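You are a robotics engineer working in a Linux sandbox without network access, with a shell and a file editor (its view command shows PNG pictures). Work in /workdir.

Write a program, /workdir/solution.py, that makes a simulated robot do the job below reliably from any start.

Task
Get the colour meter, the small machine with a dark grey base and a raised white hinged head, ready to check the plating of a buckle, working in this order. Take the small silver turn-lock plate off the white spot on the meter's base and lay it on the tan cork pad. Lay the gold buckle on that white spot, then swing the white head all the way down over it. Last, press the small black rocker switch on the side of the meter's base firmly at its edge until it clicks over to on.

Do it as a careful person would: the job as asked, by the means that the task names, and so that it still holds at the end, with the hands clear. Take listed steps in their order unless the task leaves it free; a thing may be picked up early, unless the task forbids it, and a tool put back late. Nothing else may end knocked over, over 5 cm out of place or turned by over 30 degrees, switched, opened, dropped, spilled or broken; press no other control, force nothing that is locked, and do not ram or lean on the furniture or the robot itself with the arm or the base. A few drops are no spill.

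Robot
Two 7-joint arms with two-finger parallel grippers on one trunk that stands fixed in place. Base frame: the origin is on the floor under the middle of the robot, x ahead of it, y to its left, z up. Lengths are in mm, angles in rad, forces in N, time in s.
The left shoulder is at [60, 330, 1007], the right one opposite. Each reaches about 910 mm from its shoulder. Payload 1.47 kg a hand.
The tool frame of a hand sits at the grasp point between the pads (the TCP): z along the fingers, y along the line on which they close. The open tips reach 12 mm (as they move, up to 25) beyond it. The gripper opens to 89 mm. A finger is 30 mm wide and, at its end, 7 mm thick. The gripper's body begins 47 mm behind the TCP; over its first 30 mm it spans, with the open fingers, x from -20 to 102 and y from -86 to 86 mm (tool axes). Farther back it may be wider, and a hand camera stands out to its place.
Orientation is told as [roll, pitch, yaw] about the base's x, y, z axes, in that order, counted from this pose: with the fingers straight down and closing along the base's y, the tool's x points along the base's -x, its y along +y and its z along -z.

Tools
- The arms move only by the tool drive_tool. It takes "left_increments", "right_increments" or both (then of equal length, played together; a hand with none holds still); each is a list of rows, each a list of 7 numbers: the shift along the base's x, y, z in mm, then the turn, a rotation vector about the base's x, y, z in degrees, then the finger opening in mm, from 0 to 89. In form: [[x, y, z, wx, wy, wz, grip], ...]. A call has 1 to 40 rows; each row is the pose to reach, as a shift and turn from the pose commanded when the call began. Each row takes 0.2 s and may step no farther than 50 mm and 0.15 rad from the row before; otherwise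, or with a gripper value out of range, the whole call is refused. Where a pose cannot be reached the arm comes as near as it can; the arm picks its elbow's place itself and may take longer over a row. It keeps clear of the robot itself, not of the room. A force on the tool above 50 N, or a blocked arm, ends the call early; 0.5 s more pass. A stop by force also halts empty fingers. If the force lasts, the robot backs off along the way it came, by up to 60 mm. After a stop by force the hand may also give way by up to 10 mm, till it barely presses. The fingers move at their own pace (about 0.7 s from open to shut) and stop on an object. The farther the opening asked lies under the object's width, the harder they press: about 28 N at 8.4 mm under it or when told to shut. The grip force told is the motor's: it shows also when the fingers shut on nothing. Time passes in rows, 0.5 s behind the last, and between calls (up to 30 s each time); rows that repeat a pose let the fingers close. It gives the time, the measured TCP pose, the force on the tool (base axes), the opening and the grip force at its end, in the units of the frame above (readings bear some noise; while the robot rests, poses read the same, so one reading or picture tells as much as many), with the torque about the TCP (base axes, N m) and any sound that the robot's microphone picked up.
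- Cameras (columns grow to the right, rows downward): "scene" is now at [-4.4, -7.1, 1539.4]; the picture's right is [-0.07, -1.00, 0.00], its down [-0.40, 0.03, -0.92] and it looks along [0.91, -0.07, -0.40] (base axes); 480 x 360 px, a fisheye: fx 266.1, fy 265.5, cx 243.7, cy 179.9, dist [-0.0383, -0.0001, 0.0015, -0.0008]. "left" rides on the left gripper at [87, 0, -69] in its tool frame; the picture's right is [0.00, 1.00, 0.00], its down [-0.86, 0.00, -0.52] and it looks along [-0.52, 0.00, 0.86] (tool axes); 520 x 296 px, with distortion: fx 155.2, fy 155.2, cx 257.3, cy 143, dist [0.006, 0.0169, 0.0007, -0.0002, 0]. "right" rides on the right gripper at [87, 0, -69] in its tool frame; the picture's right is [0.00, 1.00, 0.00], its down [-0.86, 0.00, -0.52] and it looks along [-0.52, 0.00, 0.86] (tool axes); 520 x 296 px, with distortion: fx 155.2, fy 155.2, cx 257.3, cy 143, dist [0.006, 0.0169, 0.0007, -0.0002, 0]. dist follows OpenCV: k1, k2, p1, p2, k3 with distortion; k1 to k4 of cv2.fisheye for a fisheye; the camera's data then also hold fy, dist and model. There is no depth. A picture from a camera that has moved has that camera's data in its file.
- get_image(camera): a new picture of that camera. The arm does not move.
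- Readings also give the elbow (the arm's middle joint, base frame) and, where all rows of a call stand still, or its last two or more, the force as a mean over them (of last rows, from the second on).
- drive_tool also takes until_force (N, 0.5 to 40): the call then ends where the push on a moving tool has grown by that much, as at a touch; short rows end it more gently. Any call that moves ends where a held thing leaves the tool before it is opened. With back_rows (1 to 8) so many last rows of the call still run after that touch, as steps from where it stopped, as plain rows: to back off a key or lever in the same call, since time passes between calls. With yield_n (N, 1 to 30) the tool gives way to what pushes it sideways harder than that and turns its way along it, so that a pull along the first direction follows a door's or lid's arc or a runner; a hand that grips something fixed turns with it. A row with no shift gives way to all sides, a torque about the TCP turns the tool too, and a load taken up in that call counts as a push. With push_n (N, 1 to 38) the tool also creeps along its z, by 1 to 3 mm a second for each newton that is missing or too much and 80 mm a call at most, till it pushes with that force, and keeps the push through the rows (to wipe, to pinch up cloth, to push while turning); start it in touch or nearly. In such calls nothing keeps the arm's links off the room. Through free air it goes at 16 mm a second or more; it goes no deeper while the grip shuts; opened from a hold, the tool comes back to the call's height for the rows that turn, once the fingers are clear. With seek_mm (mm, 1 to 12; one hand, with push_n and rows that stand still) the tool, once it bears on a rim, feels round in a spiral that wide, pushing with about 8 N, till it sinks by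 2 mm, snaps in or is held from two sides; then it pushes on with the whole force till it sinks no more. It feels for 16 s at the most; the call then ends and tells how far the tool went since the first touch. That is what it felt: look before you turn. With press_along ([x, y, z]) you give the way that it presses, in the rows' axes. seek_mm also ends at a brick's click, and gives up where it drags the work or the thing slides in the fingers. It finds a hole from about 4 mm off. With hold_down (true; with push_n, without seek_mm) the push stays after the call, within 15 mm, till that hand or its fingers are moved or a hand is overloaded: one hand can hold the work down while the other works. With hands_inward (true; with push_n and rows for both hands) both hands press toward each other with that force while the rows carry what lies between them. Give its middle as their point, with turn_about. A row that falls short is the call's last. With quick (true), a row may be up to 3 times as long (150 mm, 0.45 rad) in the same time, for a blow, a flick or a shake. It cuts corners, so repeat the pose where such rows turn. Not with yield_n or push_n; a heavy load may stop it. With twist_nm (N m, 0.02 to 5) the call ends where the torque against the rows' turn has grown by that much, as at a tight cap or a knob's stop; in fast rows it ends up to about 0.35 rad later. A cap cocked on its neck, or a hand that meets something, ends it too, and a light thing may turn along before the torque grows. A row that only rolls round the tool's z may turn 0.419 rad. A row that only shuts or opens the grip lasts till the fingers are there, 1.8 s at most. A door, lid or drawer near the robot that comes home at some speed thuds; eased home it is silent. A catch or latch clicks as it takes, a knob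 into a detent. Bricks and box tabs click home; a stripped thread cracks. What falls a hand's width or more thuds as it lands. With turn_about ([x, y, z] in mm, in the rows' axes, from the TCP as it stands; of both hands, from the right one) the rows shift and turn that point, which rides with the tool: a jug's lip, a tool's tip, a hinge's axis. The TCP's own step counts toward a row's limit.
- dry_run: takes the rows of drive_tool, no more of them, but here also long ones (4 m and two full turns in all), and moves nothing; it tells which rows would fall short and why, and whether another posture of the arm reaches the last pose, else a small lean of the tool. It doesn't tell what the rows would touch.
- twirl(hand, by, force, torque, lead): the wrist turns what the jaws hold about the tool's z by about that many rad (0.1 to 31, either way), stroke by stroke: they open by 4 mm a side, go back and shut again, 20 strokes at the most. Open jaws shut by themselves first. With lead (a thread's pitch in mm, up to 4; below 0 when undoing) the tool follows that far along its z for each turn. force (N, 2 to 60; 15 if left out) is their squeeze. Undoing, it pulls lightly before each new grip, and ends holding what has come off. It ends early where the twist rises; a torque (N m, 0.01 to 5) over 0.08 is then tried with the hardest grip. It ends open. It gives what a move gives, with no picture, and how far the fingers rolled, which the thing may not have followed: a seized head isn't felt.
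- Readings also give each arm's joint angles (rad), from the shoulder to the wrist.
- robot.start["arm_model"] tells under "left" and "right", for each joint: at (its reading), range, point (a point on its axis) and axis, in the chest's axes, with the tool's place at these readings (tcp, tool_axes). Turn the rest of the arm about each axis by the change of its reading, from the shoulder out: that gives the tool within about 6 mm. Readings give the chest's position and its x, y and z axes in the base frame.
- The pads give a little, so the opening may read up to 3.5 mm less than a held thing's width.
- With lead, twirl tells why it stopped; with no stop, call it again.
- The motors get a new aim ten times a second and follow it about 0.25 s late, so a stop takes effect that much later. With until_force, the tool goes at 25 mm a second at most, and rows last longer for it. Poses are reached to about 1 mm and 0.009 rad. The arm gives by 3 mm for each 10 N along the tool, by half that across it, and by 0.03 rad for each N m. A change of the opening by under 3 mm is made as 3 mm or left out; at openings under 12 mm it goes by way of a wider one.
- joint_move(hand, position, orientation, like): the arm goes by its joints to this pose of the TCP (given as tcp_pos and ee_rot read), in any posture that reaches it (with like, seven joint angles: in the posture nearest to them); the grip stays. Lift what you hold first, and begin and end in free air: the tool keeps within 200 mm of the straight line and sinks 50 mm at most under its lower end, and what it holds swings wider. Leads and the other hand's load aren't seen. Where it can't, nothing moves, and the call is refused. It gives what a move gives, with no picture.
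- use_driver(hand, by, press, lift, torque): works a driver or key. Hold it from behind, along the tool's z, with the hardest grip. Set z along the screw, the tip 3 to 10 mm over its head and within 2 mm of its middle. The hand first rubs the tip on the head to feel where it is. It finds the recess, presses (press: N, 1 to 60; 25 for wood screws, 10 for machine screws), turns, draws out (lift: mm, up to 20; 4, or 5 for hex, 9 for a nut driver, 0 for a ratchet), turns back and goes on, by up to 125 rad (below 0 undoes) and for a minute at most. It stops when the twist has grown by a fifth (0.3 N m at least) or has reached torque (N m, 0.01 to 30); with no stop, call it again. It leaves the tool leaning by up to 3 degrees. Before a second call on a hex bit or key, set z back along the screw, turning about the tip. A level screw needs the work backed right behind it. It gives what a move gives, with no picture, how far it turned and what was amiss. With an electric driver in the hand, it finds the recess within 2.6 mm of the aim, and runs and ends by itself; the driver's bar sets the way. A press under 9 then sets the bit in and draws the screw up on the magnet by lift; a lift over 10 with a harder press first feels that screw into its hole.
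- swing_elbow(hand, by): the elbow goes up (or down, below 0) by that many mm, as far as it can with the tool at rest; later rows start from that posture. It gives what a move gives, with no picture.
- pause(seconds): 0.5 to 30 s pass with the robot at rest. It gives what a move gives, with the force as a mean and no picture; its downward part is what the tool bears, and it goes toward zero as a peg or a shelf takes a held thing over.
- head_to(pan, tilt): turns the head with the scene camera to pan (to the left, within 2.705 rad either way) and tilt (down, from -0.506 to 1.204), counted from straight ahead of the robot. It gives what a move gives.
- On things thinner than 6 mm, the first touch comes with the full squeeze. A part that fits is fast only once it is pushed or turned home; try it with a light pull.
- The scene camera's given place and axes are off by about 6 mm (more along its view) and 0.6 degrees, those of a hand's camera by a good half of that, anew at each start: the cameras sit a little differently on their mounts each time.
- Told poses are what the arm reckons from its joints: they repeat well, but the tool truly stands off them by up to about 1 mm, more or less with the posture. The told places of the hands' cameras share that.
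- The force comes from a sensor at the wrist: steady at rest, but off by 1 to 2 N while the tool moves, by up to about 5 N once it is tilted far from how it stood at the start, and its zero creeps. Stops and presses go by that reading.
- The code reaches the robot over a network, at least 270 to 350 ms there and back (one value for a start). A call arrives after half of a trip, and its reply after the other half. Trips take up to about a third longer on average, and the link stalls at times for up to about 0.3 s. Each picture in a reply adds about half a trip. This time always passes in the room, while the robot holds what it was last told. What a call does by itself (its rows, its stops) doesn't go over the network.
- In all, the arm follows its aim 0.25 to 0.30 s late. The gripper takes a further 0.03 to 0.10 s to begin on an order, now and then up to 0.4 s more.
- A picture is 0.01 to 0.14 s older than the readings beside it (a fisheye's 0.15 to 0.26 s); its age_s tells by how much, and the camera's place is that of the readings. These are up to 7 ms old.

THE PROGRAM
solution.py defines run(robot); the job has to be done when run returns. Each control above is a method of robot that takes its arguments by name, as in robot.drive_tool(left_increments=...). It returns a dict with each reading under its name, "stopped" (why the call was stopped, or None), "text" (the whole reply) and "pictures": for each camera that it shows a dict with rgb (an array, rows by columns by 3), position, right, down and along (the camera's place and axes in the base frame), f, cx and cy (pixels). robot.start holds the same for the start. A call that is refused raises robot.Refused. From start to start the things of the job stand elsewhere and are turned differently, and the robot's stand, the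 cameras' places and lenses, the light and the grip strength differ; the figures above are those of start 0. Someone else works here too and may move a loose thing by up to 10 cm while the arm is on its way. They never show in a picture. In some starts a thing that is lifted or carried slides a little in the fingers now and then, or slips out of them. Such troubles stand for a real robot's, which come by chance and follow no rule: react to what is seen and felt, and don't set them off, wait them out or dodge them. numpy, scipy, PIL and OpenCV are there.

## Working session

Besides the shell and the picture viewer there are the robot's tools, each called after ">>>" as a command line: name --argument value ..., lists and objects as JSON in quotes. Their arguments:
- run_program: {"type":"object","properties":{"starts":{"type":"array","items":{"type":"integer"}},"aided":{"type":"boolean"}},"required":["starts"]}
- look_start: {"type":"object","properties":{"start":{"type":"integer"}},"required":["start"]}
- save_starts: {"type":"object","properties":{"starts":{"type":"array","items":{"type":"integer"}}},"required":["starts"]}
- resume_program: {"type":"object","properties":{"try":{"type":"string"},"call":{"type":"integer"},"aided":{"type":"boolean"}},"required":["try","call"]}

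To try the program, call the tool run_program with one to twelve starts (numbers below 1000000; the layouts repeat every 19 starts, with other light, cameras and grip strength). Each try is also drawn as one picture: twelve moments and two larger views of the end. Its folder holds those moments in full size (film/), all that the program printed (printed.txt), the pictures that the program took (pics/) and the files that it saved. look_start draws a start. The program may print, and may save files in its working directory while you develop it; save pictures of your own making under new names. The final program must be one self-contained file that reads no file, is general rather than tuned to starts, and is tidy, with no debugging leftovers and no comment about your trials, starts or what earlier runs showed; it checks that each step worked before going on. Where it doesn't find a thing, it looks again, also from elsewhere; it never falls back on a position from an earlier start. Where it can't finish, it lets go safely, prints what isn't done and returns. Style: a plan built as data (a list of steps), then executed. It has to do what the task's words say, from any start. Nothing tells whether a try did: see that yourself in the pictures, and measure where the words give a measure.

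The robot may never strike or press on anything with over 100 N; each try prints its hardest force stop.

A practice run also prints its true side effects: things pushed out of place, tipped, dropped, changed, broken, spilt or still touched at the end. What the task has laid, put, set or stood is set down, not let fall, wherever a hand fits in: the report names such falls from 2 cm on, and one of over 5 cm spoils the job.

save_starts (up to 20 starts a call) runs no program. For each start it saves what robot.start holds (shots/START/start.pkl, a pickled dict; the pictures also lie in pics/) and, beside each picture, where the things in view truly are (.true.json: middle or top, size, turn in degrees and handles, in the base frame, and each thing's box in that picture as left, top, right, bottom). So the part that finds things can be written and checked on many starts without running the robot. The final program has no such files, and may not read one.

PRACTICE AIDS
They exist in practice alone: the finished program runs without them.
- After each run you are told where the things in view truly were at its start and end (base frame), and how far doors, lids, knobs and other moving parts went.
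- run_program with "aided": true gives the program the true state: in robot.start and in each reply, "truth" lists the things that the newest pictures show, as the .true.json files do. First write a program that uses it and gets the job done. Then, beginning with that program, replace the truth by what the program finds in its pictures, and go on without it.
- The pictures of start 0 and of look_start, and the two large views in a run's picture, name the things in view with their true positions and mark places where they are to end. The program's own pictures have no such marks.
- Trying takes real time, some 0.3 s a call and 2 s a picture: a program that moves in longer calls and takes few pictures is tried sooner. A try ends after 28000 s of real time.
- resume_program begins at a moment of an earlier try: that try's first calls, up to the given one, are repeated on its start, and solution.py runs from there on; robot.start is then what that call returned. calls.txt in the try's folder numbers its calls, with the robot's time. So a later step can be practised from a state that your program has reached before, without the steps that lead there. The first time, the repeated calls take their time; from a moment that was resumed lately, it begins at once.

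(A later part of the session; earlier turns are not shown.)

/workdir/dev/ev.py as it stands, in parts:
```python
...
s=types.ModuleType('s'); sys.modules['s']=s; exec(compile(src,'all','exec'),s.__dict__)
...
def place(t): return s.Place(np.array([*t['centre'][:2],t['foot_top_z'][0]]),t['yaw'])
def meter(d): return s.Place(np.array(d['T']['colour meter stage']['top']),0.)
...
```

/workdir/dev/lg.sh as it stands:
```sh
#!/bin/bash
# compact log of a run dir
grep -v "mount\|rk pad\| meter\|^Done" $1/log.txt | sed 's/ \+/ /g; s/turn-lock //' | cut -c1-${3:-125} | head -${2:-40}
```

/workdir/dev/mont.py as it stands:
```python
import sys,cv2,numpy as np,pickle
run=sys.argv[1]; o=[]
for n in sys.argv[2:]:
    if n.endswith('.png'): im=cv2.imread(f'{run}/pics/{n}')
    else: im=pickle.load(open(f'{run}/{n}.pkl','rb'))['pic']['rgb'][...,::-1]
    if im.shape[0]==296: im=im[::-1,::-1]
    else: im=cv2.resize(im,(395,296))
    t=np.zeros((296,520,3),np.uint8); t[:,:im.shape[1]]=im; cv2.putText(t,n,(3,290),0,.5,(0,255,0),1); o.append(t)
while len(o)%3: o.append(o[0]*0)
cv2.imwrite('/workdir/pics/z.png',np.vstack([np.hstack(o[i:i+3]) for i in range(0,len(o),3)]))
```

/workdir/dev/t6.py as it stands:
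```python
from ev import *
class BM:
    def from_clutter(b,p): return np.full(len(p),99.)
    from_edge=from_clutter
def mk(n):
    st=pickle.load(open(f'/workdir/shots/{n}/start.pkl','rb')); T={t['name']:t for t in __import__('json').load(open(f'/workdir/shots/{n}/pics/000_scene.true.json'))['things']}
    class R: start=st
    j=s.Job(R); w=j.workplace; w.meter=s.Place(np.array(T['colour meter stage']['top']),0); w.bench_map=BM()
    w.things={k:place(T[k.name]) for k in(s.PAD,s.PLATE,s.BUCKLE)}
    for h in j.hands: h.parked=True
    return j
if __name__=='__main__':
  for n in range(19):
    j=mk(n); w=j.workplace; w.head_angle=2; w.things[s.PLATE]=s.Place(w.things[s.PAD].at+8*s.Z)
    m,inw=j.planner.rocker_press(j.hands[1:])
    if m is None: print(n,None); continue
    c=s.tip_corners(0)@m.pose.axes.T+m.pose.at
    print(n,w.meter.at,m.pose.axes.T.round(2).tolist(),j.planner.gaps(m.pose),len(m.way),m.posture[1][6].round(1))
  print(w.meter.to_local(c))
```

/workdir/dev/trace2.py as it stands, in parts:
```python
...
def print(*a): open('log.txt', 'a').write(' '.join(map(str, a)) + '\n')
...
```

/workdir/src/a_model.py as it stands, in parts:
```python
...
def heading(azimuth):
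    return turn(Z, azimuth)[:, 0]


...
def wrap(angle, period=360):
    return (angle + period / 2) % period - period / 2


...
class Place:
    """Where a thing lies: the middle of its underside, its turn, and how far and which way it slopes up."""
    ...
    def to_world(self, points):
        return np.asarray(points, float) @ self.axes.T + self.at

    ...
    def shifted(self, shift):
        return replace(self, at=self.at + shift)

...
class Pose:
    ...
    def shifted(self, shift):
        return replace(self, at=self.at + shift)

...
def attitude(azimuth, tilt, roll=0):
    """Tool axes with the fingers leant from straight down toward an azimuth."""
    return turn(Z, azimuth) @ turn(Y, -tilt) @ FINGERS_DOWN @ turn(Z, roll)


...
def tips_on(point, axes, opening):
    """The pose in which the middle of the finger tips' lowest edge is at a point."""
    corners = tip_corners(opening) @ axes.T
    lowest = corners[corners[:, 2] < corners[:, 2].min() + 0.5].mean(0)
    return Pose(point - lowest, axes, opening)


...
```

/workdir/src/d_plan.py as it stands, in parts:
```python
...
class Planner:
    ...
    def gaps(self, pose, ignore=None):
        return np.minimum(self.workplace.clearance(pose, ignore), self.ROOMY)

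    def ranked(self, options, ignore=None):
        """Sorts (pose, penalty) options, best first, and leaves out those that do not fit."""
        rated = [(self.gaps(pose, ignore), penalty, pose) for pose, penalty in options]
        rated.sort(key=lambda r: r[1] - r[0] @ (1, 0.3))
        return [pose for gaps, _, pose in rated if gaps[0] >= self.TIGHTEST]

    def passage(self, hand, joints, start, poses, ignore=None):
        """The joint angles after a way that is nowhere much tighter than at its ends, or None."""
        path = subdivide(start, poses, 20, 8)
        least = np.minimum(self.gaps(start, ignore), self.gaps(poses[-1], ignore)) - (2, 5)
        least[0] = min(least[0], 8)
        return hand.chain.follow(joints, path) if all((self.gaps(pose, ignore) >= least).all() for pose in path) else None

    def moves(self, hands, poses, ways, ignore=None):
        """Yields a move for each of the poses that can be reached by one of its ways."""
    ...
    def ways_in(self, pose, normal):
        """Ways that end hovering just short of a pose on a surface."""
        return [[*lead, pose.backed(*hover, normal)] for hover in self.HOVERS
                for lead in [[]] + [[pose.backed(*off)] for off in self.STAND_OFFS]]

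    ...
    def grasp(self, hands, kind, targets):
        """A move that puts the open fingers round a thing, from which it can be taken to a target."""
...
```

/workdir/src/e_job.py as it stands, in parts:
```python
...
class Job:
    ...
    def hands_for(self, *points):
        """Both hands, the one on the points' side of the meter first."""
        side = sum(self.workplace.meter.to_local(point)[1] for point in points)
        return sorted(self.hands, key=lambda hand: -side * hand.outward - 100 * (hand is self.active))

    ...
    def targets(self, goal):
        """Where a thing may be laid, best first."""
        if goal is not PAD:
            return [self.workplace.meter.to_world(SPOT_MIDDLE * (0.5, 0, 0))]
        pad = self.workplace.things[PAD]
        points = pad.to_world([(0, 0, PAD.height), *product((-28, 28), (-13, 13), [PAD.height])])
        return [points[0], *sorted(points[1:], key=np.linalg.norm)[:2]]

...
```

>>> run_program --starts '[51,52,53,54,55,56,57,58,59,60,61,62]' --aided true

```text
start 51: the program ran to its end; ended at 576 s after 175 calls; force stops 0; side effects: none; picture: runs/028_start51/film.png
truly, at the start (base frame, mm): turn-lock plate middle [635.0, 50.0, 1033.0], turned -90.0 degrees; cork pad middle [703.0, -264.0, 1004.0], turned -143.0 degrees; buckle middle [734.0, 379.0, 1002.0], turned 139.0 degrees; colour meter stage top [635.0, 50.0, 1025.0], turned -180.0 degrees; colour meter head middle [701.0, 50.0, 1148.0], turned to 64.5 degrees (shut 0.0, open 65.0)
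truly, at the end (base frame, mm): turn-lock plate middle [702.0, 44.0, 1033.0], turned -97.0 degrees; cork pad middle [703.0, -264.0, 1004.0], turned -143.0 degrees; buckle middle [734.0, 379.0, 1002.0], turned 139.0 degrees; colour meter stage top [635.0, 50.0, 1025.0], turned -180.0 degrees; colour meter head middle [699.0, 50.0, 1147.0], turned to 62.8 degrees (shut 0.0, open 65.0); counting scale tare key middle [603.0, 538.0, 1050.0], slid to -0.0 (shut 0.0, open 2.0); sample key middle [603.0, 566.0, 1050.0], slid to -0.0 (shut 0.0, open 2.0)
truly, parts that move: colour meter head turns from 0 (shut) to 65 (open) degrees: 64.5 at the start, 62.8 to 64.5 on the way, 62.8 at the end; counting scale tare key slides from 0 (shut) to 2 (open) mm: -0 at the start, -0 to -0 on the way, -0 at the end; sample key slides from 0 (shut) to 2 (open) mm: -0 at the start, -0 to -0 on the way, -0 at the end; colour meter switch turns from -7 (shut) to 7 (open) degrees: -7 at the start, -7 to -7 on the way, -7 at the end

start 52: the program ran to its end; ended at 296 s after 103 calls; force stops 0; side effects: none; picture: runs/028_start52/film.png
truly, at the start (base frame, mm): turn-lock plate middle [685.0, 100.0, 1033.0], turned -90.0 degrees; cork pad middle [716.0, -202.0, 1004.0], turned 6.0 degrees; buckle middle [565.0, 587.0, 1002.0], turned -78.0 degrees; colour meter stage top [685.0, 100.0, 1025.0], turned 180.0 degrees; colour meter head middle [751.0, 100.0, 1148.0], turned to 64.5 degrees (shut 0.0, open 65.0)
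truly, at the end (base frame, mm): turn-lock plate middle [723.0, -204.0, 1016.0], turned -92.0 degrees; cork pad middle [716.0, -202.0, 1004.0], turned 6.0 degrees; buckle middle [683.0, 99.0, 1027.0], turned -130.0 degrees; colour meter head middle [712.0, 101.0, 1077.0], turned to 1.9 degrees (shut 0.0, open 65.0); colour meter switch middle [730.0, 25.0, 1013.0], turned to 7.0 degrees (shut -7.0, open 7.0)
truly, parts that move: colour meter head turns from 0 (shut) to 65 (open) degrees: 64.5 at the start, 1.9 to 64.5 on the way, 1.9 at the end; counting scale tare key slides from 0 (shut) to 2 (open) mm: -0 at the start, -0 to -0 on the way, -0 at the end; sample key slides from 0 (shut) to 2 (open) mm: -0 at the start, -0 to -0 on the way, -0 at the end; colour meter switch turns from -7 (shut) to 7 (open) degrees: -7 at the start, -7 to 7 on the way, 7 at the end; counting scale pan slides from -2 (shut) to 12 (open) mm: 0.5 at the start, 0.5 to 0.5 on the way, 0.5 at the end

start 53: the program ran to its end; ended at 163 s after 67 calls; force stops 0; side effects: none; picture: runs/028_start53/film.png
truly, at the start (base frame, mm): turn-lock plate middle [635.0, 50.0, 1033.0], turned -90.0 degrees; cork pad middle [744.0, -117.0, 1004.0], turned 40.0 degrees; buckle middle [517.0, 238.0, 1002.0], turned 22.0 degrees; colour meter stage top [635.0, 50.0, 1025.0], turned -180.0 degrees; colour meter head middle [701.0, 50.0, 1148.0], turned to 64.5 degrees (shut 0.0, open 65.0)
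truly, at the end (base frame, mm): turn-lock plate middle [744.0, -118.0, 1016.0], turned -90.0 degrees; cork pad middle [744.0, -117.0, 1004.0], turned 40.0 degrees; buckle middle [632.0, 49.0, 1027.0], turned 0.0 degrees; colour meter head middle [662.0, 51.0, 1077.0], turned to 2.0 degrees (shut 0.0, open 65.0); colour meter switch middle [680.0, -25.0, 1013.0], turned to 7.0 degrees (shut -7.0, open 7.0)
truly, parts that move: colour meter head turns from 0 (shut) to 65 (open) degrees: 64.5 at the start, 2 to 64.5 on the way, 2 at the end; counting scale tare key slides from 0 (shut) to 2 (open) mm: -0 at the start, -0 to -0 on the way, -0 at the end; sample key slides from 0 (shut) to 2 (open) mm: -0 at the start, -0 to -0 on the way, -0 at the end; colour meter switch turns from -7 (shut) to 7 (open) degrees: -7 at the start, -7 to 7 on the way, 7 at the end

start 54: the program ran to its end; ended at 157 s after 65 calls; force stops 0; side effects: none; picture: runs/028_start54/film.png
truly, at the start (base frame, mm): turn-lock plate middle [635.0, 50.0, 1033.0], turned -90.0 degrees; cork pad middle [781.0, -260.0, 1004.0], turned 146.0 degrees; buckle middle [698.0, 224.0, 1002.0], turned 19.0 degrees; colour meter stage top [635.0, 50.0, 1025.0], turned -180.0 degrees; colour meter head middle [701.0, 50.0, 1148.0], turned to 64.5 degrees (shut 0.0, open 65.0)
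truly, at the end (base frame, mm): turn-lock plate middle [780.0, -260.0, 1016.0], turned -91.0 degrees; cork pad middle [781.0, -260.0, 1004.0], turned 146.0 degrees; buckle middle [633.0, 51.0, 1027.0], turned -1.0 degrees; colour meter head middle [662.0, 50.0, 1077.0], turned to 2.0 degrees (shut 0.0, open 65.0); colour meter switch middle [680.0, -26.0, 1013.0], turned to 7.0 degrees (shut -7.0, open 7.0)
truly, parts that move: colour meter head turns from 0 (shut) to 65 (open) degrees: 64.5 at the start, 2 to 64.5 on the way, 2 at the end; counting scale tare key slides from 0 (shut) to 2 (open) mm: -0 at the start, -0 to -0 on the way, -0 at the end; sample key slides from 0 (shut) to 2 (open) mm: -0 at the start, -0 to -0 on the way, -0 at the end; colour meter switch turns from -7 (shut) to 7 (open) degrees: -7 at the start, -7 to 7 on the way, 7 at the end; counting scale pan slides from -2 (shut) to 12 (open) mm: 0.5 at the start, 0.5 to 0.5 on the way, 0.5 at the end

start 55: the program ran to its end; ended at 204 s after 79 calls; force stops 0; side effects: none; picture: runs/028_start55/film.png
truly, at the start (base frame, mm): turn-lock plate middle [685.0, 0.0, 1033.0], turned -90.0 degrees; cork pad middle [823.0, -252.0, 1004.0], turned 91.0 degrees; buckle middle [668.0, 346.0, 1002.0], turned -35.0 degrees; colour meter stage top [685.0, 0.0, 1025.0], turned -180.0 degrees; colour meter head middle [751.0, 0.0, 1148.0], turned to 64.5 degrees (shut 0.0, open 65.0)
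truly, at the end (base frame, mm): turn-lock plate middle [825.0, -255.0, 1016.0], turned -91.0 degrees; cork pad middle [823.0, -252.0, 1004.0], turned 91.0 degrees; buckle middle [682.0, -1.0, 1027.0], turned -44.0 degrees; colour meter stage top [685.0, 0.0, 1025.0], turned -180.0 degrees; colour meter head middle [712.0, 0.0, 1077.0], turned to 2.0 degrees (shut 0.0, open 65.0); colour meter switch middle [730.0, -76.0, 1013.0], turned to 7.0 degrees (shut -7.0, open 7.0)
truly, parts that move: colour meter head turns from 0 (shut) to 65 (open) degrees: 64.5 at the start, 2 to 64.5 on the way, 2 at the end; counting scale tare key slides from 0 (shut) to 2 (open) mm: -0 at the start, -0 to -0 on the way, -0 at the end; sample key slides from 0 (shut) to 2 (open) mm: -0 at the start, -0 to -0 on the way, -0 at the end; colour meter switch turns from -7 (shut) to 7 (open) degrees: -7 at the start, -7 to 7 on the way, 7 at the end; counting scale pan slides from -2 (shut) to 12 (open) mm: 0.5 at the start, 0.5 to 0.5 on the way, 0.5 at the end

start 56: the program ran to its end; ended at 156 s after 65 calls; force stops 0; side effects: none; picture: runs/028_start56/film.png
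truly, at the start (base frame, mm): turn-lock plate middle [685.0, 50.0, 1033.0], turned -90.0 degrees; cork pad middle [735.0, -176.0, 1004.0], turned 19.0 degrees; buckle middle [659.0, 464.0, 1002.0], turned 36.0 degrees; colour meter stage top [685.0, 50.0, 1025.0], turned 180.0 degrees; colour meter head middle [751.0, 50.0, 1148.0], turned to 64.5 degrees (shut 0.0, open 65.0)
truly, at the end (base frame, mm): turn-lock plate middle [733.0, -177.0, 1016.0], turned -91.0 degrees; cork pad middle [735.0, -176.0, 1004.0], turned 19.0 degrees; buckle middle [684.0, 50.0, 1027.0], turned 0.0 degrees; colour meter head middle [712.0, 50.0, 1077.0], turned to 2.0 degrees (shut 0.0, open 65.0); colour meter switch middle [730.0, -26.0, 1013.0], turned to 7.0 degrees (shut -7.0, open 7.0)
truly, parts that move: colour meter head turns from 0 (shut) to 65 (open) degrees: 64.5 at the start, 2 to 64.5 on the way, 2 at the end; counting scale tare key slides from 0 (shut) to 2 (open) mm: -0 at the start, -0 to -0 on the way, -0 at the end; sample key slides from 0 (shut) to 2 (open) mm: -0 at the start, -0 to -0 on the way, -0 at the end; colour meter switch turns from -7 (shut) to 7 (open) degrees: -7 at the start, -7 to 7 on the way, 7 at the end; counting scale pan slides from -2 (shut) to 12 (open) mm: 0.5 at the start, 0.5 to 0.5 on the way, 0.5 at the end

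start 57: the program ran to its end; ended at 190 s after 69 calls; force stops 0; side effects: none; picture: runs/028_start57/film.png
truly, at the start (base frame, mm): turn-lock plate middle [735.0, 50.0, 1033.0], turned -90.0 degrees; cork pad middle [872.0, -211.0, 1004.0], turned 59.0 degrees; buckle middle [657.0, 418.0, 1002.0], turned -70.0 degrees; colour meter stage top [735.0, 50.0, 1025.0], turned 180.0 degrees; colour meter head middle [801.0, 50.0, 1148.0], turned to 64.5 degrees (shut 0.0, open 65.0)
truly, at the end (base frame, mm): turn-lock plate middle [845.0, -229.0, 1016.0], turned -93.0 degrees; cork pad middle [872.0, -211.0, 1004.0], turned 59.0 degrees; buckle middle [735.0, 50.0, 1027.0], turned -90.0 degrees; colour meter head middle [762.0, 50.0, 1077.0], turned to 1.9 degrees (shut 0.0, open 65.0); colour meter switch middle [780.0, -26.0, 1013.0], turned to 7.0 degrees (shut -7.0, open 7.0)
truly, parts that move: colour meter head turns from 0 (shut) to 65 (open) degrees: 64.5 at the start, 1.9 to 64.5 on the way, 1.9 at the end; colour meter switch turns from -7 (shut) to 7 (open) degrees: -7 at the start, -7 to 7 on the way, 7 at the end; counting scale pan slides from -2 (shut) to 12 (open) mm: 0.5 at the start, 0.5 to 0.5 on the way, 0.5 at the end; counting scale tare key slides from 0 (shut) to 2 (open) mm: -0 at the start, -0 to -0 on the way, -0 at the end; sample key slides from 0 (shut) to 2 (open) mm: -0 at the start, -0 to -0 on the way, -0 at the end

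start 58: the program ran to its end; ended at 184 s after 73 calls; force stops 0; side effects: none; picture: runs/028_start58/film.png
truly, at the start (base frame, mm): turn-lock plate middle [585.0, -50.0, 1033.0], turned -90.0 degrees; cork pad middle [520.0, -382.0, 1004.0], turned 103.0 degrees; buckle middle [683.0, 333.0, 1002.0], turned 75.0 degrees; colour meter stage top [585.0, -50.0, 1025.0], turned 180.0 degrees; colour meter head middle [651.0, -50.0, 1148.0], turned to 64.5 degrees (shut 0.0, open 65.0)
truly, at the end (base frame, mm): turn-lock plate middle [524.0, -380.0, 1016.0], turned -100.0 degrees; cork pad middle [520.0, -382.0, 1004.0], turned 103.0 degrees; buckle middle [585.0, -51.0, 1027.0], turned 2.0 degrees; colour meter head middle [611.0, -50.0, 1077.0], turned to 2.0 degrees (shut 0.0, open 65.0); colour meter switch middle [630.0, -126.0, 1013.0], turned to 7.0 degrees (shut -7.0, open 7.0); order sheet middle [650.0, -630.0, 1000.0], its own corners [[530.0, -767.0, 1000.0], [739.0, -789.0, 1000.0], [770.0, -493.0, 1000.0], [561.0, -471.0, 1000.0]], 100% lying open; counting scale middle [680.0, 570.0, 1040.0], turned -90.0 degrees; counting scale pan middle [708.0, 570.0, 1099.0], slid to 0.5 (shut -2.0, open 12.0)
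truly, parts that move: colour meter head turns from 0 (shut) to 65 (open) degrees: 64.5 at the start, 2 to 64.5 on the way, 2 at the end; sample key slides from 0 (shut) to 2 (open) mm: -0 at the start, -0 to -0 on the way, -0 at the end; counting scale tare key slides from 0 (shut) to 2 (open) mm: -0 at the start, -0 to -0 on the way, -0 at the end; counting scale pan slides from -2 (shut) to 12 (open) mm: 0.5 at the start, 0.5 to 0.5 on the way, 0.5 at the end; colour meter switch turns from -7 (shut) to 7 (open) degrees: -7 at the start, -7 to 7 on the way, 7 at the end

start 59: the program ran to its end; ended at 173 s after 69 calls; force stops 0; side effects: none; picture: runs/028_start59/film.png
truly, at the start (base frame, mm): turn-lock plate middle [635.0, 50.0, 1033.0], turned -90.0 degrees; cork pad middle [723.0, -112.0, 1004.0], turned 105.0 degrees; buckle middle [533.0, 200.0, 1002.0], turned -23.0 degrees; colour meter stage top [635.0, 50.0, 1025.0], turned -180.0 degrees; colour meter head middle [701.0, 50.0, 1148.0], turned to 64.5 degrees (shut 0.0, open 65.0)
truly, at the end (base frame, mm): turn-lock plate middle [723.0, -116.0, 1016.0], turned -90.0 degrees; cork pad middle [723.0, -112.0, 1004.0], turned 105.0 degrees; buckle middle [633.0, 48.0, 1027.0], turned -41.0 degrees; colour meter stage top [635.0, 50.0, 1025.0], turned -180.0 degrees; colour meter head middle [662.0, 50.0, 1077.0], turned to 2.0 degrees (shut 0.0, open 65.0); colour meter switch middle [680.0, -26.0, 1013.0], turned to 7.0 degrees (shut -7.0, open 7.0)
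truly, parts that move: colour meter head turns from 0 (shut) to 65 (open) degrees: 64.5 at the start, 2 to 64.5 on the way, 2 at the end; counting scale tare key slides from 0 (shut) to 2 (open) mm: -0 at the start, -0 to -0 on the way, -0 at the end; sample key slides from 0 (shut) to 2 (open) mm: -0 at the start, -0 to -0 on the way, -0 at the end; colour meter switch turns from -7 (shut) to 7 (open) degrees: -7 at the start, -7 to 7 on the way, 7 at the end

start 60: the program ran to its end; ended at 165 s after 70 calls; force stops 0; side effects: none; picture: runs/028_start60/film.png
truly, at the start (base frame, mm): turn-lock plate middle [735.0, 50.0, 1033.0], turned -90.0 degrees; cork pad middle [772.0, -286.0, 1004.0], turned 69.0 degrees; buckle middle [611.0, 164.0, 1002.0], turned -163.0 degrees; colour meter stage top [735.0, 50.0, 1025.0], turned -180.0 degrees; colour meter head middle [801.0, 50.0, 1148.0], turned to 64.5 degrees (shut 0.0, open 65.0)
truly, at the end (base frame, mm): turn-lock plate middle [772.0, -286.0, 1016.0], turned -90.0 degrees; cork pad middle [772.0, -286.0, 1004.0], turned 69.0 degrees; buckle middle [733.0, 49.0, 1027.0], turned 177.0 degrees; colour meter head middle [762.0, 51.0, 1077.0], turned to 1.9 degrees (shut 0.0, open 65.0); colour meter switch middle [780.0, -25.0, 1013.0], turned to 7.0 degrees (shut -7.0, open 7.0)
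truly, parts that move: colour meter head turns from 0 (shut) to 65 (open) degrees: 64.5 at the start, 1.9 to 64.5 on the way, 1.9 at the end; counting scale tare key slides from 0 (shut) to 2 (open) mm: -0 at the start, -0 to -0 on the way, -0 at the end; sample key slides from 0 (shut) to 2 (open) mm: -0 at the start, -0 to -0 on the way, -0 at the end; colour meter switch turns from -7 (shut) to 7 (open) degrees: -7 at the start, -7 to 7 on the way, 7 at the end

start 61: the program ran to its end; ended at 187 s after 71 calls; force stops 0; side effects: none; picture: runs/028_start61/film.png
truly, at the start (base frame, mm): turn-lock plate middle [685.0, 100.0, 1033.0], turned -90.0 degrees; cork pad middle [675.0, -172.0, 1004.0], turned -152.0 degrees; buckle middle [750.0, 217.0, 1002.0], turned -119.0 degrees; colour meter stage top [685.0, 100.0, 1025.0], turned -180.0 degrees; colour meter head middle [751.0, 100.0, 1148.0], turned to 64.5 degrees (shut 0.0, open 65.0)
truly, at the end (base frame, mm): turn-lock plate middle [678.0, -172.0, 1016.0], turned -85.0 degrees; cork pad middle [675.0, -172.0, 1004.0], turned -152.0 degrees; buckle middle [683.0, 99.0, 1027.0], turned -119.0 degrees; colour meter head middle [712.0, 100.0, 1077.0], turned to 1.8 degrees (shut 0.0, open 65.0); colour meter switch middle [730.0, 24.0, 1013.0], turned to 7.0 degrees (shut -7.0, open 7.0)
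truly, parts that move: colour meter head turns from 0 (shut) to 65 (open) degrees: 64.5 at the start, 1.8 to 64.5 on the way, 1.8 at the end; counting scale tare key slides from 0 (shut) to 2 (open) mm: -0 at the start, -0 to -0 on the way, -0 at the end; sample key slides from 0 (shut) to 2 (open) mm: -0 at the start, -0 to -0 on the way, -0 at the end; colour meter switch turns from -7 (shut) to 7 (open) degrees: -7 at the start, -7 to 7 on the way, 7 at the end

start 62: the program ran to its end; ended at 205 s after 74 calls; force stops 0; side effects: none; picture: runs/028_start62/film.png
truly, at the start (base frame, mm): turn-lock plate middle [635.0, 100.0, 1033.0], turned -90.0 degrees; cork pad middle [581.0, -88.0, 1004.0], turned -89.0 degrees; buckle middle [680.0, 232.0, 1002.0], turned 136.0 degrees; colour meter stage top [635.0, 100.0, 1025.0], turned 180.0 degrees; colour meter head middle [701.0, 100.0, 1148.0], turned to 64.5 degrees (shut 0.0, open 65.0)
truly, at the end (base frame, mm): turn-lock plate middle [577.0, -94.0, 1016.0], turned -151.0 degrees; cork pad middle [581.0, -88.0, 1004.0], turned -89.0 degrees; buckle middle [633.0, 99.0, 1027.0], turned 150.0 degrees; colour meter head middle [662.0, 101.0, 1077.0], turned to 1.9 degrees (shut 0.0, open 65.0); colour meter switch middle [680.0, 25.0, 1013.0], turned to 7.0 degrees (shut -7.0, open 7.0)
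truly, parts that move: colour meter head turns from 0 (shut) to 65 (open) degrees: 64.5 at the start, 1.9 to 64.5 on the way, 1.9 at the end; counting scale tare key slides from 0 (shut) to 2 (open) mm: -0 at the start, -0 to -0 on the way, -0 at the end; sample key slides from 0 (shut) to 2 (open) mm: -0 at the start, -0 to -0 on the way, -0 at the end; colour meter switch turns from -7 (shut) to 7 (open) degrees: -7 at the start, -7 to 7 on the way, 7 at the end
```

```bash
cd /workdir; dev/lg.sh runs/028_start51 50 130; echo; awk '$1>20 && $1<125' runs/028_start51/trace.txt | cut -c1-132 | head -40; echo 52; dev/lg.sh runs/028_start52 30 130
```

```text
 [4] t=18.7 right plate: 1.04 at [2 0 0] 96 err [ 0 1 -2] 6 (0.9s)
 grasp right az 6 tilt 35 roll -0 w 33 way 1 gaps [14. 25.] 0.4s
 [5] t=24.0 right plate: 0.94 at [ 61 -14 0] 81 err [ 3 2 -2] 2 (0.8s)
 grasp NONE 0.3s
 drag right posture+3 az 45 tilt 50 roll -0 w 0 way 1 gaps [14. 25.] 1.2s
 [6] t=43.2 right plate: 1.04 at [ 56 -11 0] 79 err [-2 4 -2] -0 (0.7s)
 grasp NONE 0.3s
 drag right az 30 tilt 50 roll 30 w 0 way 1 gaps [14. 25.] 1.2s
 [7] t=47.8 right plate: 1.18 at [ 57 -12 0] 78 err [-1 4 -2] -1 (0.8s)
 [9] t=61.8 right plate: 0.87 at [ 56 -13 0] 80 err [-2 1 -2] 0 (0.9s)
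 grasp right az 66 tilt 41 roll -0 w 23 way 1 gaps [ 3. 25.] 0.4s
 [10] t=66.5 right plate: 0.93 at [58 -9 0] 79 err [ 0 6 -2] -1 (0.7s)
 grasp NONE 0.2s
 drag right az 30 tilt 50 roll 15 w 0 way 1 gaps [14. 25.] 1.0s
 [11] t=70.9 right plate: 0.96 at [ 58 -11 0] 83 err [ 0 4 -2] 3 (0.8s)
 [13] t=84.5 MISS right plate: 0.75 at [ 63 -16 0] 167 err [ 1 -5 -2] 87 (2.4s)
 [14] t=103.0 right plate: 1.15 at [ 60 -11 0] 81 err [-1 0 -2] 1 (0.9s)
 grasp NONE 0.3s
 drag right posture+3 az 45 tilt 50 roll -0 w 0 way 1 gaps [14. 25.] 1.2s
 [15] t=121.7 right plate: 0.93 at [58 -9 0] 82 err [-3 3 -2] 2 (0.7s)
 [17] t=136.1 MISS right plate: 0.74 at [62 -9 0] 164 err [ 1 2 -2] 84 (1.9s)
 [18] t=155.8 right plate: 1.11 at [ 60 -11 0] 79 err [-1 0 -2] -1 (0.7s)
 grasp NONE 0.2s
 drag right posture+3 az 45 tilt 50 roll -0 w 0 way 1 gaps [14. 25.] 1.1s
 [19] t=174.5 right plate: 1.00 at [61 -8 0] 78 err [ 0 3 -2] -2 (0.7s)
 [21] t=188.0 MISS right plate: 0.78 at [69 -6 0] 78 err [ 7 5 -2] -2 (2.2s)
 [22] t=207.4 right plate: 1.10 at [ 61 -12 0] 78 err [-1 0 -2] -2 (0.8s)
 grasp NONE 0.2s
 drag right posture+3 az 45 tilt 50 roll -0 w 0 way 1 gaps [14. 25.] 1.2s
 [23] t=226.3 right plate: 0.84 at [61 -8 0] 79 err [-2 3 -2] -1 (0.7s)
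 [25] t=240.1 MISS right plate: 0.77 at [ 62 -10 0] 76 err [-1 2 -2] -4 (2.1s)
 [26] t=259.6 right plate: 1.11 at [ 62 -10 0] 82 err [-1 1 -2] 2 (0.8s)
 grasp NONE 0.3s
 drag right posture+3 az 45 tilt 50 roll -0 w 0 way 1 gaps [14. 25.] 1.2s
 [27] t=278.5 right plate: 0.88 at [63 -6 0] 80 err [ 0 5 -2] -0 (0.7s)
 [29] t=292.2 MISS right plate: 0.71 at [ 26 -19 0] 75 err [-41 -9 -2] -7 (2.2s)
 [30] t=311.7 MISS right plate: 0.71 at [67 -9 0] 86 err [ 0 0 -2] 4 (2.0s)
 [31] t=315.9 MISS right plate: 0.81 at [73 -8 0] 82 err [ 6 1 -2] -0 (1.9s)
 [32] t=320.6 right plate: 1.11 at [ 65 -10 0] 82 err [-2 -1 -2] 0 (0.8s)
 grasp NONE 0.3s
 drag right posture+3 az 45 tilt 50 roll -0 w 0 way 1 gaps [14. 25.] 1.1s
 [33] t=339.6 right plate: 0.95 at [65 -6 0] 81 err [-2 3 -2] -1 (0.8s)
 [35] t=354.1 MISS right plate: 0.72 at [ 26 -19 0] 73 err [-42 -10 -2] -10 (2.2s)
 [36] t=373.2 MISS right plate: 0.69 at [ 26 -10 0] 75 err [-42 -1 -2] -8 (1.8s)
 [37] t=391.5 right plate: 1.09 at [65 -9 0] 81 err [-3 1 -2] -2 (0.9s)
 grasp NONE 0.3s
 drag right az 45 tilt 50 roll -0 w 0 way 1 gaps [14. 25.] 1.1s
 [38] t=396.4 right plate: 0.93 at [66 -5 0] 84 err [-2 4 -2] 1 (0.8s)
 [40] t=410.5 MISS right plate: 0.71 at [ 26 -19 0] 71 err [-42 -10 -2] -12 (2.3s)
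 [41] t=429.8 MISS right plate: 0.79 at [75 -8 0] 86 err [ 7 1 -2] 3 (1.9s)

24.0 drive_tool right n=2 uf= p=[608.5, 48.1, 1092.7] r=[0.005, -0.616, 0.105] F=[-2.0, -2.5, 1.5] w=32.6 q=[0.166, 0.318, 0.627, 1.
31.8 drive_tool right n=20 uf= p=[380.1, -330.3, 1180.2] r=[0.002, -0.524, -0.435] F=[-2.5, -2.1, 1.4] w=32.6 q=[-0.059, -0.862, 0.1
38.8 joint_move right n= uf= p=[379.9, -330.5, 1180.3] r=[-0.003, -0.524, 0.44] F=[-1.0, -2.0, 1.0] w=32.6 q=[0.016, -0.857, -0.119,
43.2 drive_tool right n=17 uf= p=[639.2, -20.1, 1103.8] r=[0.005, -0.869, 0.778] F=[0.1, -3.3, 0.4] w=0.0 q=[0.356, 0.11, 0.117, 1.8
47.8 drive_tool right n=4 uf= p=[624.2, -4.1, 1105.4] r=[-0.539, -0.729, 1.253] F=[-1.0, -3.9, 0.9] w=0.0 q=[0.489, 0.073, 0.035, 1.
52.9 drive_tool right n=3 uf=3 p=[671.7, 23.3, 1062.4] r=[-0.539, -0.721, 1.255] F=[-1.1, -3.8, 0.9] w=0.0 q=[0.51, 0.293, 0.014, 1.
54.6 drive_tool right n=9 uf=3 p=[671.5, 23.1, 1061.5] r=[-0.545, -0.724, 1.259] F=[-1.2, -3.8, 1.1] w=0.0 q=[0.511, 0.293, 0.012, 1
58.3 drive_tool right n=14 uf= p=[620.8, 33.9, 1051.2] r=[-0.537, -0.726, 1.255] F=[0.8, -3.5, 3.9] w=0.0 q=[0.672, 0.187, -0.115, 1
59.6 drive_tool right n=1 uf= p=[614.3, 31.5, 1056.4] r=[-0.532, -0.723, 1.251] F=[-0.7, -3.6, 1.1] w=0.0 q=[0.675, 0.161, -0.113, 2
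61.8 drive_tool right n=5 uf= p=[554.3, -3.9, 1132.6] r=[-0.54, -0.728, 1.255] F=[-1.0, -4.1, 0.7] w=0.0 q=[0.675, -0.141, -0.093, 2
66.5 drive_tool right n=6 uf= p=[670.2, -5.3, 1077.1] r=[0.0, -0.714, 1.162] F=[0.7, -1.8, -0.3] w=22.7 q=[0.541, 0.384, -0.225, 1.4
70.9 drive_tool right n=5 uf= p=[629.1, -4.7, 1104.9] r=[-0.298, -0.836, 0.916] F=[-0.9, -3.7, 0.7] w=0.0 q=[0.911, 0.094, -0.396, 1
75.8 drive_tool right n=3 uf=3 p=[674.1, 20.4, 1062.7] r=[-0.295, -0.834, 0.914] F=[-1.0, -3.5, 1.0] w=0.0 q=[0.803, 0.309, -0.29, 1
77.4 drive_tool right n=9 uf=3 p=[673.9, 19.8, 1060.4] r=[-0.295, -0.834, 0.914] F=[-1.1, -3.3, 1.0] w=0.0 q=[0.801, 0.309, -0.286, 
81.1 drive_tool right n=14 uf= p=[621.9, 28.1, 1051.5] r=[-0.307, -0.835, 0.922] F=[0.9, -3.5, 4.4] w=0.0 q=[1.023, 0.201, -0.457, 2
82.4 drive_tool right n=1 uf= p=[615.7, 25.8, 1056.3] r=[-0.302, -0.829, 0.92] F=[-1.4, -3.4, 0.9] w=0.0 q=[1.052, 0.173, -0.485, 2.
84.5 drive_tool right n=5 uf= p=[554.8, -8.5, 1131.6] r=[-0.297, -0.827, 0.914] F=[-0.9, -3.0, 1.1] w=0.0 q=[0.567, -0.147, 0.007, 2
91.5 drive_tool right n=9 uf= p=[415.8, -88.2, 1231.8] r=[-0.297, -0.829, 0.916] F=[-0.8, -3.4, 0.7] w=0.0 q=[0.332, -0.728, 0.202, 
98.7 joint_move right n= uf= p=[379.7, -329.7, 1180.2] r=[-0.006, -0.524, -0.431] F=[-2.1, -1.4, 1.6] w=0.0 q=[0.026, -0.852, 0.099,
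103.0 drive_tool right n=17 uf= p=[585.9, 34.4, 1138.6] r=[0.005, -0.607, -0.009] F=[-2.0, -2.3, 1.4] w=60.2 q=[0.209, 0.248, 0.611,
110.5 drive_tool right n=18 uf= p=[379.9, -330.1, 1180.3] r=[0.009, -0.527, -0.438] F=[-2.1, -1.1, 1.0] w=60.2 q=[0.003, -0.86, 0.10
117.4 joint_move right n= uf= p=[379.5, -330.3, 1180.4] r=[0.0, -0.527, 0.433] F=[-1.0, -1.5, 0.6] w=60.2 q=[0.023, -0.86, -0.124, 2
121.7 drive_tool right n=17 uf= p=[639.4, -17.6, 1103.8] r=[0.0, -0.866, 0.784] F=[-0.3, -2.6, 0.6] w=0.0 q=[0.365, 0.115, 0.112, 1.
52
 [5] t=24.8 MISS right plate: 0.74 at [ 47 -74 0] 93 err [ 45 -76 0] 3 (2.0s)
 [6] t=44.8 MISS right plate: 0.81 at [3 0 0] 92 err [ 2 -1 0] 2 (2.0s)
 [7] t=65.1 right plate: 1.31 at [2 1 0] 93 err [1 0 0] 3 (1.0s)
 grasp right az 3 tilt 35 roll -0 w 33 way 1 gaps [14. 25.] 0.4s
 [8] t=69.0 right plate: 0.94 at [70 2 0] 90 err [ 5 -1 0] 1 (0.8s)
 grasp NONE 0.3s
 drag right posture-3 az 30 tilt 60 roll 150 w 0 way 1 gaps [14. 25.] 1.2s
 [9] t=85.7 right plate: 1.29 at [67 7 0] 90 err [2 4 0] 1 (0.8s)
 grasp NONE 0.3s
 drag right az 45 tilt 60 roll 150 w 0 way 1 gaps [14. 25.] 1.2s
 [10] t=90.7 right plate: 0.88 at [66 7 0] 91 err [1 4 0] 2 (0.7s)
 [12] t=105.1 right plate: 1.31 at [68 9 0] 89 err [3 6 0] -1 (0.8s)
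 grasp NONE 0.3s
 drag right az -15 tilt 60 roll -150 w 0 way 1 gaps [13. 25.] 1.1s
 [13] t=111.5 right plate: 1.27 at [67 5 0] 91 err [2 3 0] 1 (0.7s)
 [15] t=126.2 right plate: 0.88 at [ 6 -5 0] 90 err [2 3 0] 2 (0.7s)
 grasp right az 0 tilt 38 roll -0 w 33 way 1 gaps [14. 25.] 0.3s
 [16] t=134.7 right plate: 1.15 at [ 2 -8 0] 91 err [-1 0 0] 3 (0.9s)
 [16] t=143.3 felt 0.2 -> 1000.5 (0.0s)
 [19] t=157.1 right plate: 0.95 at [ 40 -304 -17] 87 err [-1 -1 0] -1 (0.8s)
 [21] t=169.0 MISS left buckle: none (0.1s)
 [22] t=186.0 left buckle: 0.91 at [-126 485 -25] 102 err [-3 -2 0] -0 (0.6s)
 grasp left az 12 tilt 35 roll -0 w 57 way 1 gaps [12. 25.] 1.5s
 [23] t=190.2 left buckle: 0.88 at [-126 485 -25] 101 err [-3 -3 0] -1 (0.6s)
 [23] t=199.1 felt -1.2 -> 999.3 (0.0s)
 [26] t=215.9 left buckle: 0.92 at [-3 -1 0] 48 err [-3 -1 -1] -2 (0.8s)
 [27] t=254.5 head 1.5 true 1.9 (0.1s)
 !! 282.7 drive_tool right stopped in row 18 (right hand): the force on the tool changed by as much as was asked; the commanded po
```

```bash
cd /workdir; python3 dev/mont.py runs/028_start51 05_right 07_right 09_right 14_right 15_right 17_right; ls runs/028_start51/film; awk '$1>120 && $1<140' runs/028_start51/trace.txt | cut -c1-132; echo; awk '$1>85 && $1<128' runs/028_start52/trace.txt | cut -c1-132; cat dev/t7.py
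```

```text
00_0s.png
01_20s.png
02_53s.png
03_76s.png
04_110s.png
05_144s.png
06_185s.png
07_237s.png
08_307s.png
09_369s.png
10_466s.png
11_576s.png
121.7 drive_tool right n=17 uf= p=[639.4, -17.6, 1103.8] r=[0.0, -0.866, 0.784] F=[-0.3, -2.6, 0.6] w=0.0 q=[0.365, 0.115, 0.112, 1.
126.7 drive_tool right n=3 uf=3 p=[674.2, 20.6, 1061.5] r=[0.002, -0.876, 0.782] F=[-0.3, -2.9, 0.2] w=0.0 q=[0.396, 0.309, 0.134, 1
128.3 drive_tool right n=9 uf=3 p=[674.0, 21.0, 1059.2] r=[0.002, -0.876, 0.782] F=[0.0, -3.0, 0.8] w=0.0 q=[0.394, 0.312, 0.136, 1.
132.2 drive_tool right n=15 uf= p=[620.3, 31.7, 1051.0] r=[-0.005, -0.881, 0.784] F=[1.5, -3.4, 3.8] w=0.0 q=[0.436, 0.188, 0.171, 1
134.2 drive_tool right n=1 uf= p=[615.3, 28.6, 1056.4] r=[0.002, -0.876, 0.782] F=[-0.4, -2.7, 0.4] w=0.0 q=[0.438, 0.164, 0.164, 1.
136.1 drive_tool right n=5 uf= p=[564.9, -21.5, 1130.5] r=[0.002, -0.876, 0.782] F=[-0.3, -3.2, 0.8] w=0.0 q=[0.417, -0.131, 0.112, 

85.7 drive_tool right n=29 uf= p=[682.8, 47.2, 1094.9] r=[-0.724, 0.846, 2.794] F=[2.9, -0.3, -1.2] w=0.0 q=[0.611, 0.332, -0.082, 1
90.7 drive_tool right n=3 uf= p=[691.7, 39.5, 1096.6] r=[-0.703, 0.848, 3.075] F=[2.6, 0.2, -2.3] w=0.0 q=[-0.18, 0.461, 0.812, 1.74
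95.5 drive_tool right n=3 uf=3 p=[734.3, 80.8, 1063.9] r=[-0.717, 0.848, 3.066] F=[2.4, -0.2, -2.2] w=0.0 q=[0.075, 0.653, 0.6, 1.49
97.3 drive_tool right n=10 uf=3 p=[734.0, 80.7, 1062.2] r=[-0.721, 0.851, 3.063] F=[2.3, -0.3, -2.0] w=0.0 q=[0.073, 0.656, 0.604, 1
101.3 drive_tool right n=16 uf= p=[674.8, 73.0, 1050.3] r=[-0.731, 0.862, 3.047] F=[5.8, 0.7, 3.7] w=0.0 q=[-0.007, 0.497, 0.672, 1.
103.2 drive_tool right n=1 uf= p=[669.0, 68.8, 1052.8] r=[-0.719, 0.85, 3.059] F=[2.9, -0.1, -1.9] w=0.0 q=[-0.044, 0.476, 0.705, 1.
105.1 drive_tool right n=5 uf= p=[618.8, 19.8, 1128.0] r=[-0.719, 0.85, 3.058] F=[2.1, 0.2, -2.5] w=0.0 q=[-0.691, 0.251, 1.326, 2.0
111.5 drive_tool right n=10 uf= p=[674.6, 143.0, 1095.5] r=[0.708, 0.848, -2.555] F=[2.1, 0.5, 0.7] w=0.0 q=[0.824, 0.815, 0.11, 0.8
116.5 drive_tool right n=3 uf=3 p=[730.7, 124.2, 1064.1] r=[0.717, 0.843, -2.548] F=[2.2, 0.9, 0.9] w=0.0 q=[0.759, 0.995, 0.094, 0.
119.0 drive_tool right n=10 uf=3 p=[731.2, 124.2, 1054.3] r=[0.716, 0.853, -2.551] F=[2.4, 0.1, 1.8] w=0.0 q=[0.757, 0.981, 0.084, 0
123.1 drive_tool right n=16 uf= p=[668.6, 115.2, 1054.4] r=[0.716, 0.857, -2.551] F=[4.4, 0.8, 4.8] w=0.0 q=[0.801, 0.675, 0.065, 1.
124.2 drive_tool right n=1 uf= p=[662.2, 117.2, 1059.4] r=[0.714, 0.851, -2.552] F=[2.7, 0.2, 0.5] w=0.0 q=[0.808, 0.661, 0.07, 1.19
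126.2 drive_tool right n=5 uf= p=[594.5, 135.9, 1136.0] r=[0.714, 0.853, -2.552] F=[2.7, 0.4, 0.9] w=0.0 q=[0.906, 0.534, 0.105, 1.1
from t6 import *
from multiprocessing import Pool
def job(n):
    j=mk(n); w=j.workplace; o=f'{n} {w.meter.at}\n'; t=time.time()
    for x in (92,80,65):
        o+=f'x={x}: '
        for y in (55,40,25,10,-10,-25,-40,-55):
            w.things[s.PLATE]=s.Place(w.meter.to_world((x,y,0)),90); hands=j.hands_for(w.things[s.PLATE].at)
            m=j.planner.grasp(hands,s.PLATE,j.targets(s.PAD)); c='G'
            if m is None: m=j.planner.drag(hands,s.PLATE); c='d'
            if m is None: o+='      ----       '; continue
            z=m.pose.axes[:,2]; o+=f"{c}{m.hand.side[0]}{np.degrees(np.arctan2(z[1],z[0])):4.0f}/{np.degrees(np.arccos(-z[2])):2.0f}/{np.degrees(np.arctan2(-m.pose.axes[2,1],-m.pose.axes[2,0])):4.0f} g{j.planner.gaps(m.pose,s.PLATE)[0]:2.0f} "
        o+='\n'
    return o+f'{time.time()-t:.0f}s'
if __name__=='__main__':
    for o in Pool(2).map(job,[int(a) for a in sys.argv[1:]],1): print(o)
```

View /workdir/pics/z.png

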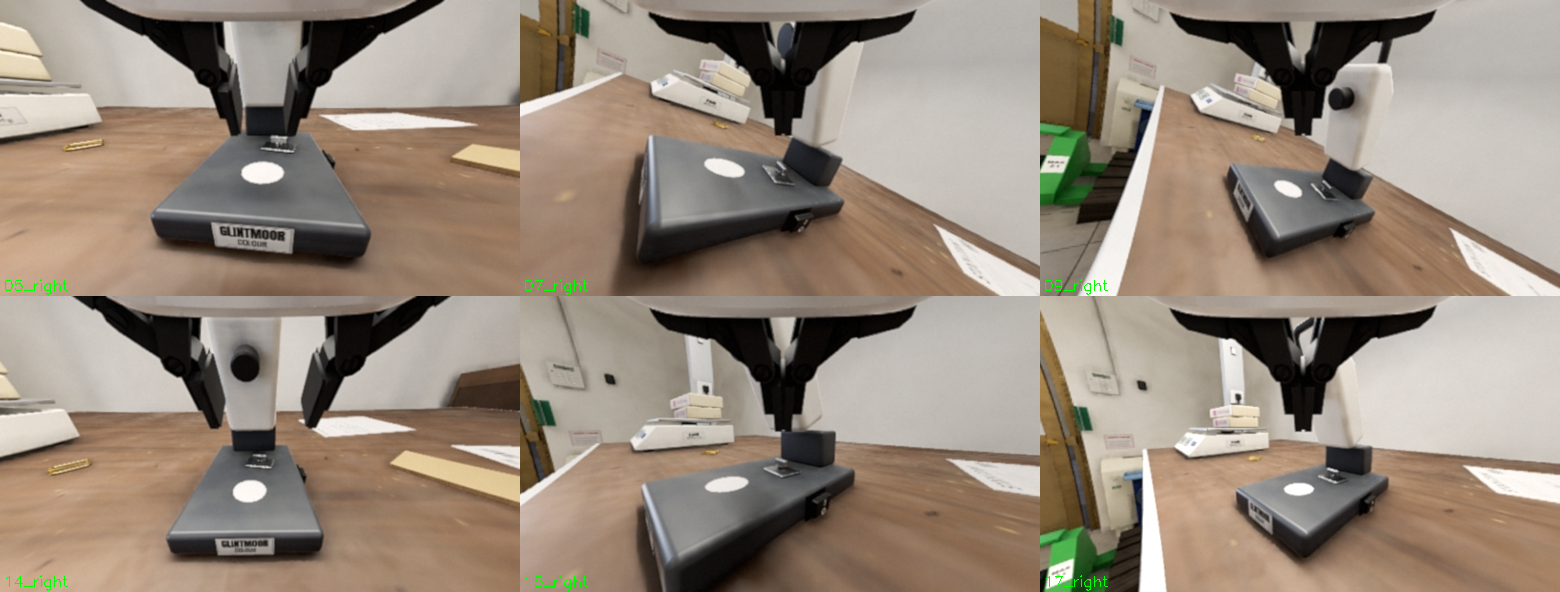

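```bash
cd /workdir/dev; cat > t13.py <<'EOF'
from t6 import *
from multiprocessing import Pool
from itertools import product
def pinch(j,hands,kind):
    pl=j.planner; w=j.workplace; place=w.things[kind]; yaw=w.meter.yaw; options=[]
    pull=(w.meter.to_world((5,0,0))-place.at)*(1,1,0)
    for az,tilt,roll,short in product(range(-105,106,15),(35,45,55,62,68,74,80),(0,-20,20,160,180,200),(0,7)):
        axes=s.attitude(yaw+az,tilt,roll)
        span=np.abs(axes[:,1]@place.axes)[:2]@kind.grip
        point=place.to_world(kind.floor*s.Z)+(0.3*(tilt-35)-kind.floor-short)*s.heading(yaw+az)
        pose=s.tips_on(point,axes,span+12); pose=pose.shifted(-((pose.at-place.at)@axes[:,1])*axes[:,1]*(1,1,0))
        options.append((pose,0.15*abs(s.wrap(roll,180))+0.5*short+0.03*tilt))
    r=pl.ranked(options,kind)
    for m in pl.moves(hands,r,lambda p: pl.ways_in(p,s.Z),kind):
        if pl.passage(m.hand,m.joints,m.pose,[m.pose.shifted(pull)],kind) is not None: return m,len(r)
    return None,len(r)
def job(n):
    j=mk(n); w=j.workplace; o=f'{n} {w.meter.at}\n'; t=time.time()
    for x in (92,80,65,50):
        o+=f'x={x}: '
        for y in (45,25,10,0,-10,-25,-45):
            w.things[s.PLATE]=s.Place(w.meter.to_world((x,y,0)),90); hands=j.hands_for(w.things[s.PLATE].at)
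            m=j.planner.grasp(hands,s.PLATE,j.targets(s.PAD)); c='G'; k=0
            if m is None: m,k=pinch(j,hands,s.PLATE); c='p'
            if m is None: o+=f'    ---- {k:3d}      '; continue
            z=m.pose.axes[:,2]; o+=f"{c}{m.hand.side[0]}{np.degrees(np.arctan2(z[1],z[0])):4.0f}/{np.degrees(np.arccos(-z[2])):2.0f}/{np.degrees(np.arctan2(-m.pose.axes[2,1],-m.pose.axes[2,0])):4.0f} g{j.planner.gaps(m.pose,s.PLATE)[0]:2.0f} "
        o+='\n'
    return o+f'{time.time()-t:.0f}s'
if __name__=='__main__':
    for o in Pool(2).map(job,[int(a) for a in sys.argv[1:]],1): print(o)
EOF
timeout 560 python3 t13.py 0 1 2 7
```

```text
0 [ 735.   50. 1025.]
x=92: pl -45/74/-180 g13     ----   0          ----   0          ----   0          ----   0          ----   0      pr  45/74/-180 g13 
x=80: pl -45/68/-180 g14 pl -75/80/ 160 g 5 pl -60/80/-180 g 4 pl -60/80/-180 g 4 pr  60/80/-180 g 4 pr  75/80/-160 g 5 pr  45/68/-180 g14 
x=65: pl -45/45/  -0 g14 pl -60/74/-180 g14 pl -75/74/-180 g11 pl -75/74/-180 g10 pr  75/74/-180 g11 pr  60/74/-180 g14 Gr  14/41/  -0 g 6 
x=50: pl -75/45/  -0 g14 pl -60/68/-180 g14 pl -60/74/-180 g14 pl -60/74/-180 g14 pr  60/74/-180 g14 pr  60/68/-180 g14 Gr  -0/41/  -0 g10 
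50s
1 [ 585.  -50. 1025.]
x=92: pl -45/74/-180 g13     ----   0          ----   0          ----   0          ----   0          ----   0      pr  45/74/-180 g13 
x=80: Gl -90/38/  -0 g 3 Gl -90/41/  -0 g 3 pl -90/80/-180 g 3 pl -60/80/-180 g 4 pr  90/80/-180 g 3 Gr  90/41/  -0 g 3 Gr  90/35/  -0 g 3 
x=65: Gl -90/41/  -0 g12 Gl -83/41/  -0 g 3 pl -75/74/-180 g11 pl -75/74/-180 g10 pr  75/74/-180 g11 Gr  83/41/  -0 g 3 Gr  90/41/  -0 g12 
x=50: Gl -83/41/  -0 g14 Gl -76/41/  -0 g 9 pl -60/74/-180 g14 pl -60/74/-180 g14 pr  60/74/-180 g14 Gr  76/41/  -0 g 9 Gr  83/41/  -0 g14 
38s
2 [ 635.   50. 1025.]
x=92: pl -45/74/-180 g13     ----   0          ----   0          ----   0          ----   0          ----   0      pr  45/74/-180 g13 
x=80: Gl -90/35/  -0 g 3 Gl -90/41/  -0 g 3 pl -90/80/-180 g 3 pl -60/80/-180 g 4 pr  90/68/-180 g 3 Gr  90/41/  -0 g 3 Gr  90/38/  -0 g 3 
x=65: Gl -90/41/  -0 g12 Gl -83/41/  -0 g 3 pl -75/74/-180 g11 pl -75/74/-180 g10 pr  75/74/-180 g11 Gr  83/41/  -0 g 3 Gr  90/41/  -0 g12 
x=50: Gl -83/41/  -0 g14 Gl -76/41/  -0 g 9 pl -60/74/-180 g14 pl -60/74/-180 g14 pr  60/74/-180 g14 Gr  76/41/  -0 g 9 Gr  83/41/  -0 g14 
33s
7 [ 735.  100. 1025.]
x=92: pl -45/74/-180 g13     ----   0          ----   0          ----   0          ----   0          ----   0      pr  45/74/-180 g13 
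x=80: pl -45/68/-180 g14 pl -75/80/ 160 g 5 pl -60/80/-180 g 4 pl -60/80/-180 g 4 pr  60/80/-180 g 4 pr  75/80/-160 g 5 pr  45/68/-180 g14 
x=65: Gl  -7/41/  -0 g 4 pl -60/74/-180 g14 pl -75/74/-180 g11 pl -75/74/-180 g10 pr  75/74/-180 g11 pr  60/74/-180 g14 Gr  14/41/  -0 g 6 
x=50: Gl  -0/41/  -0 g10 Gl -76/41/  -0 g 9 pl -60/74/-180 g14 pl -60/74/-180 g14 pr  60/74/-180 g14 pr  60/68/-180 g14 Gr  -0/41/  -0 g10 
42s
```

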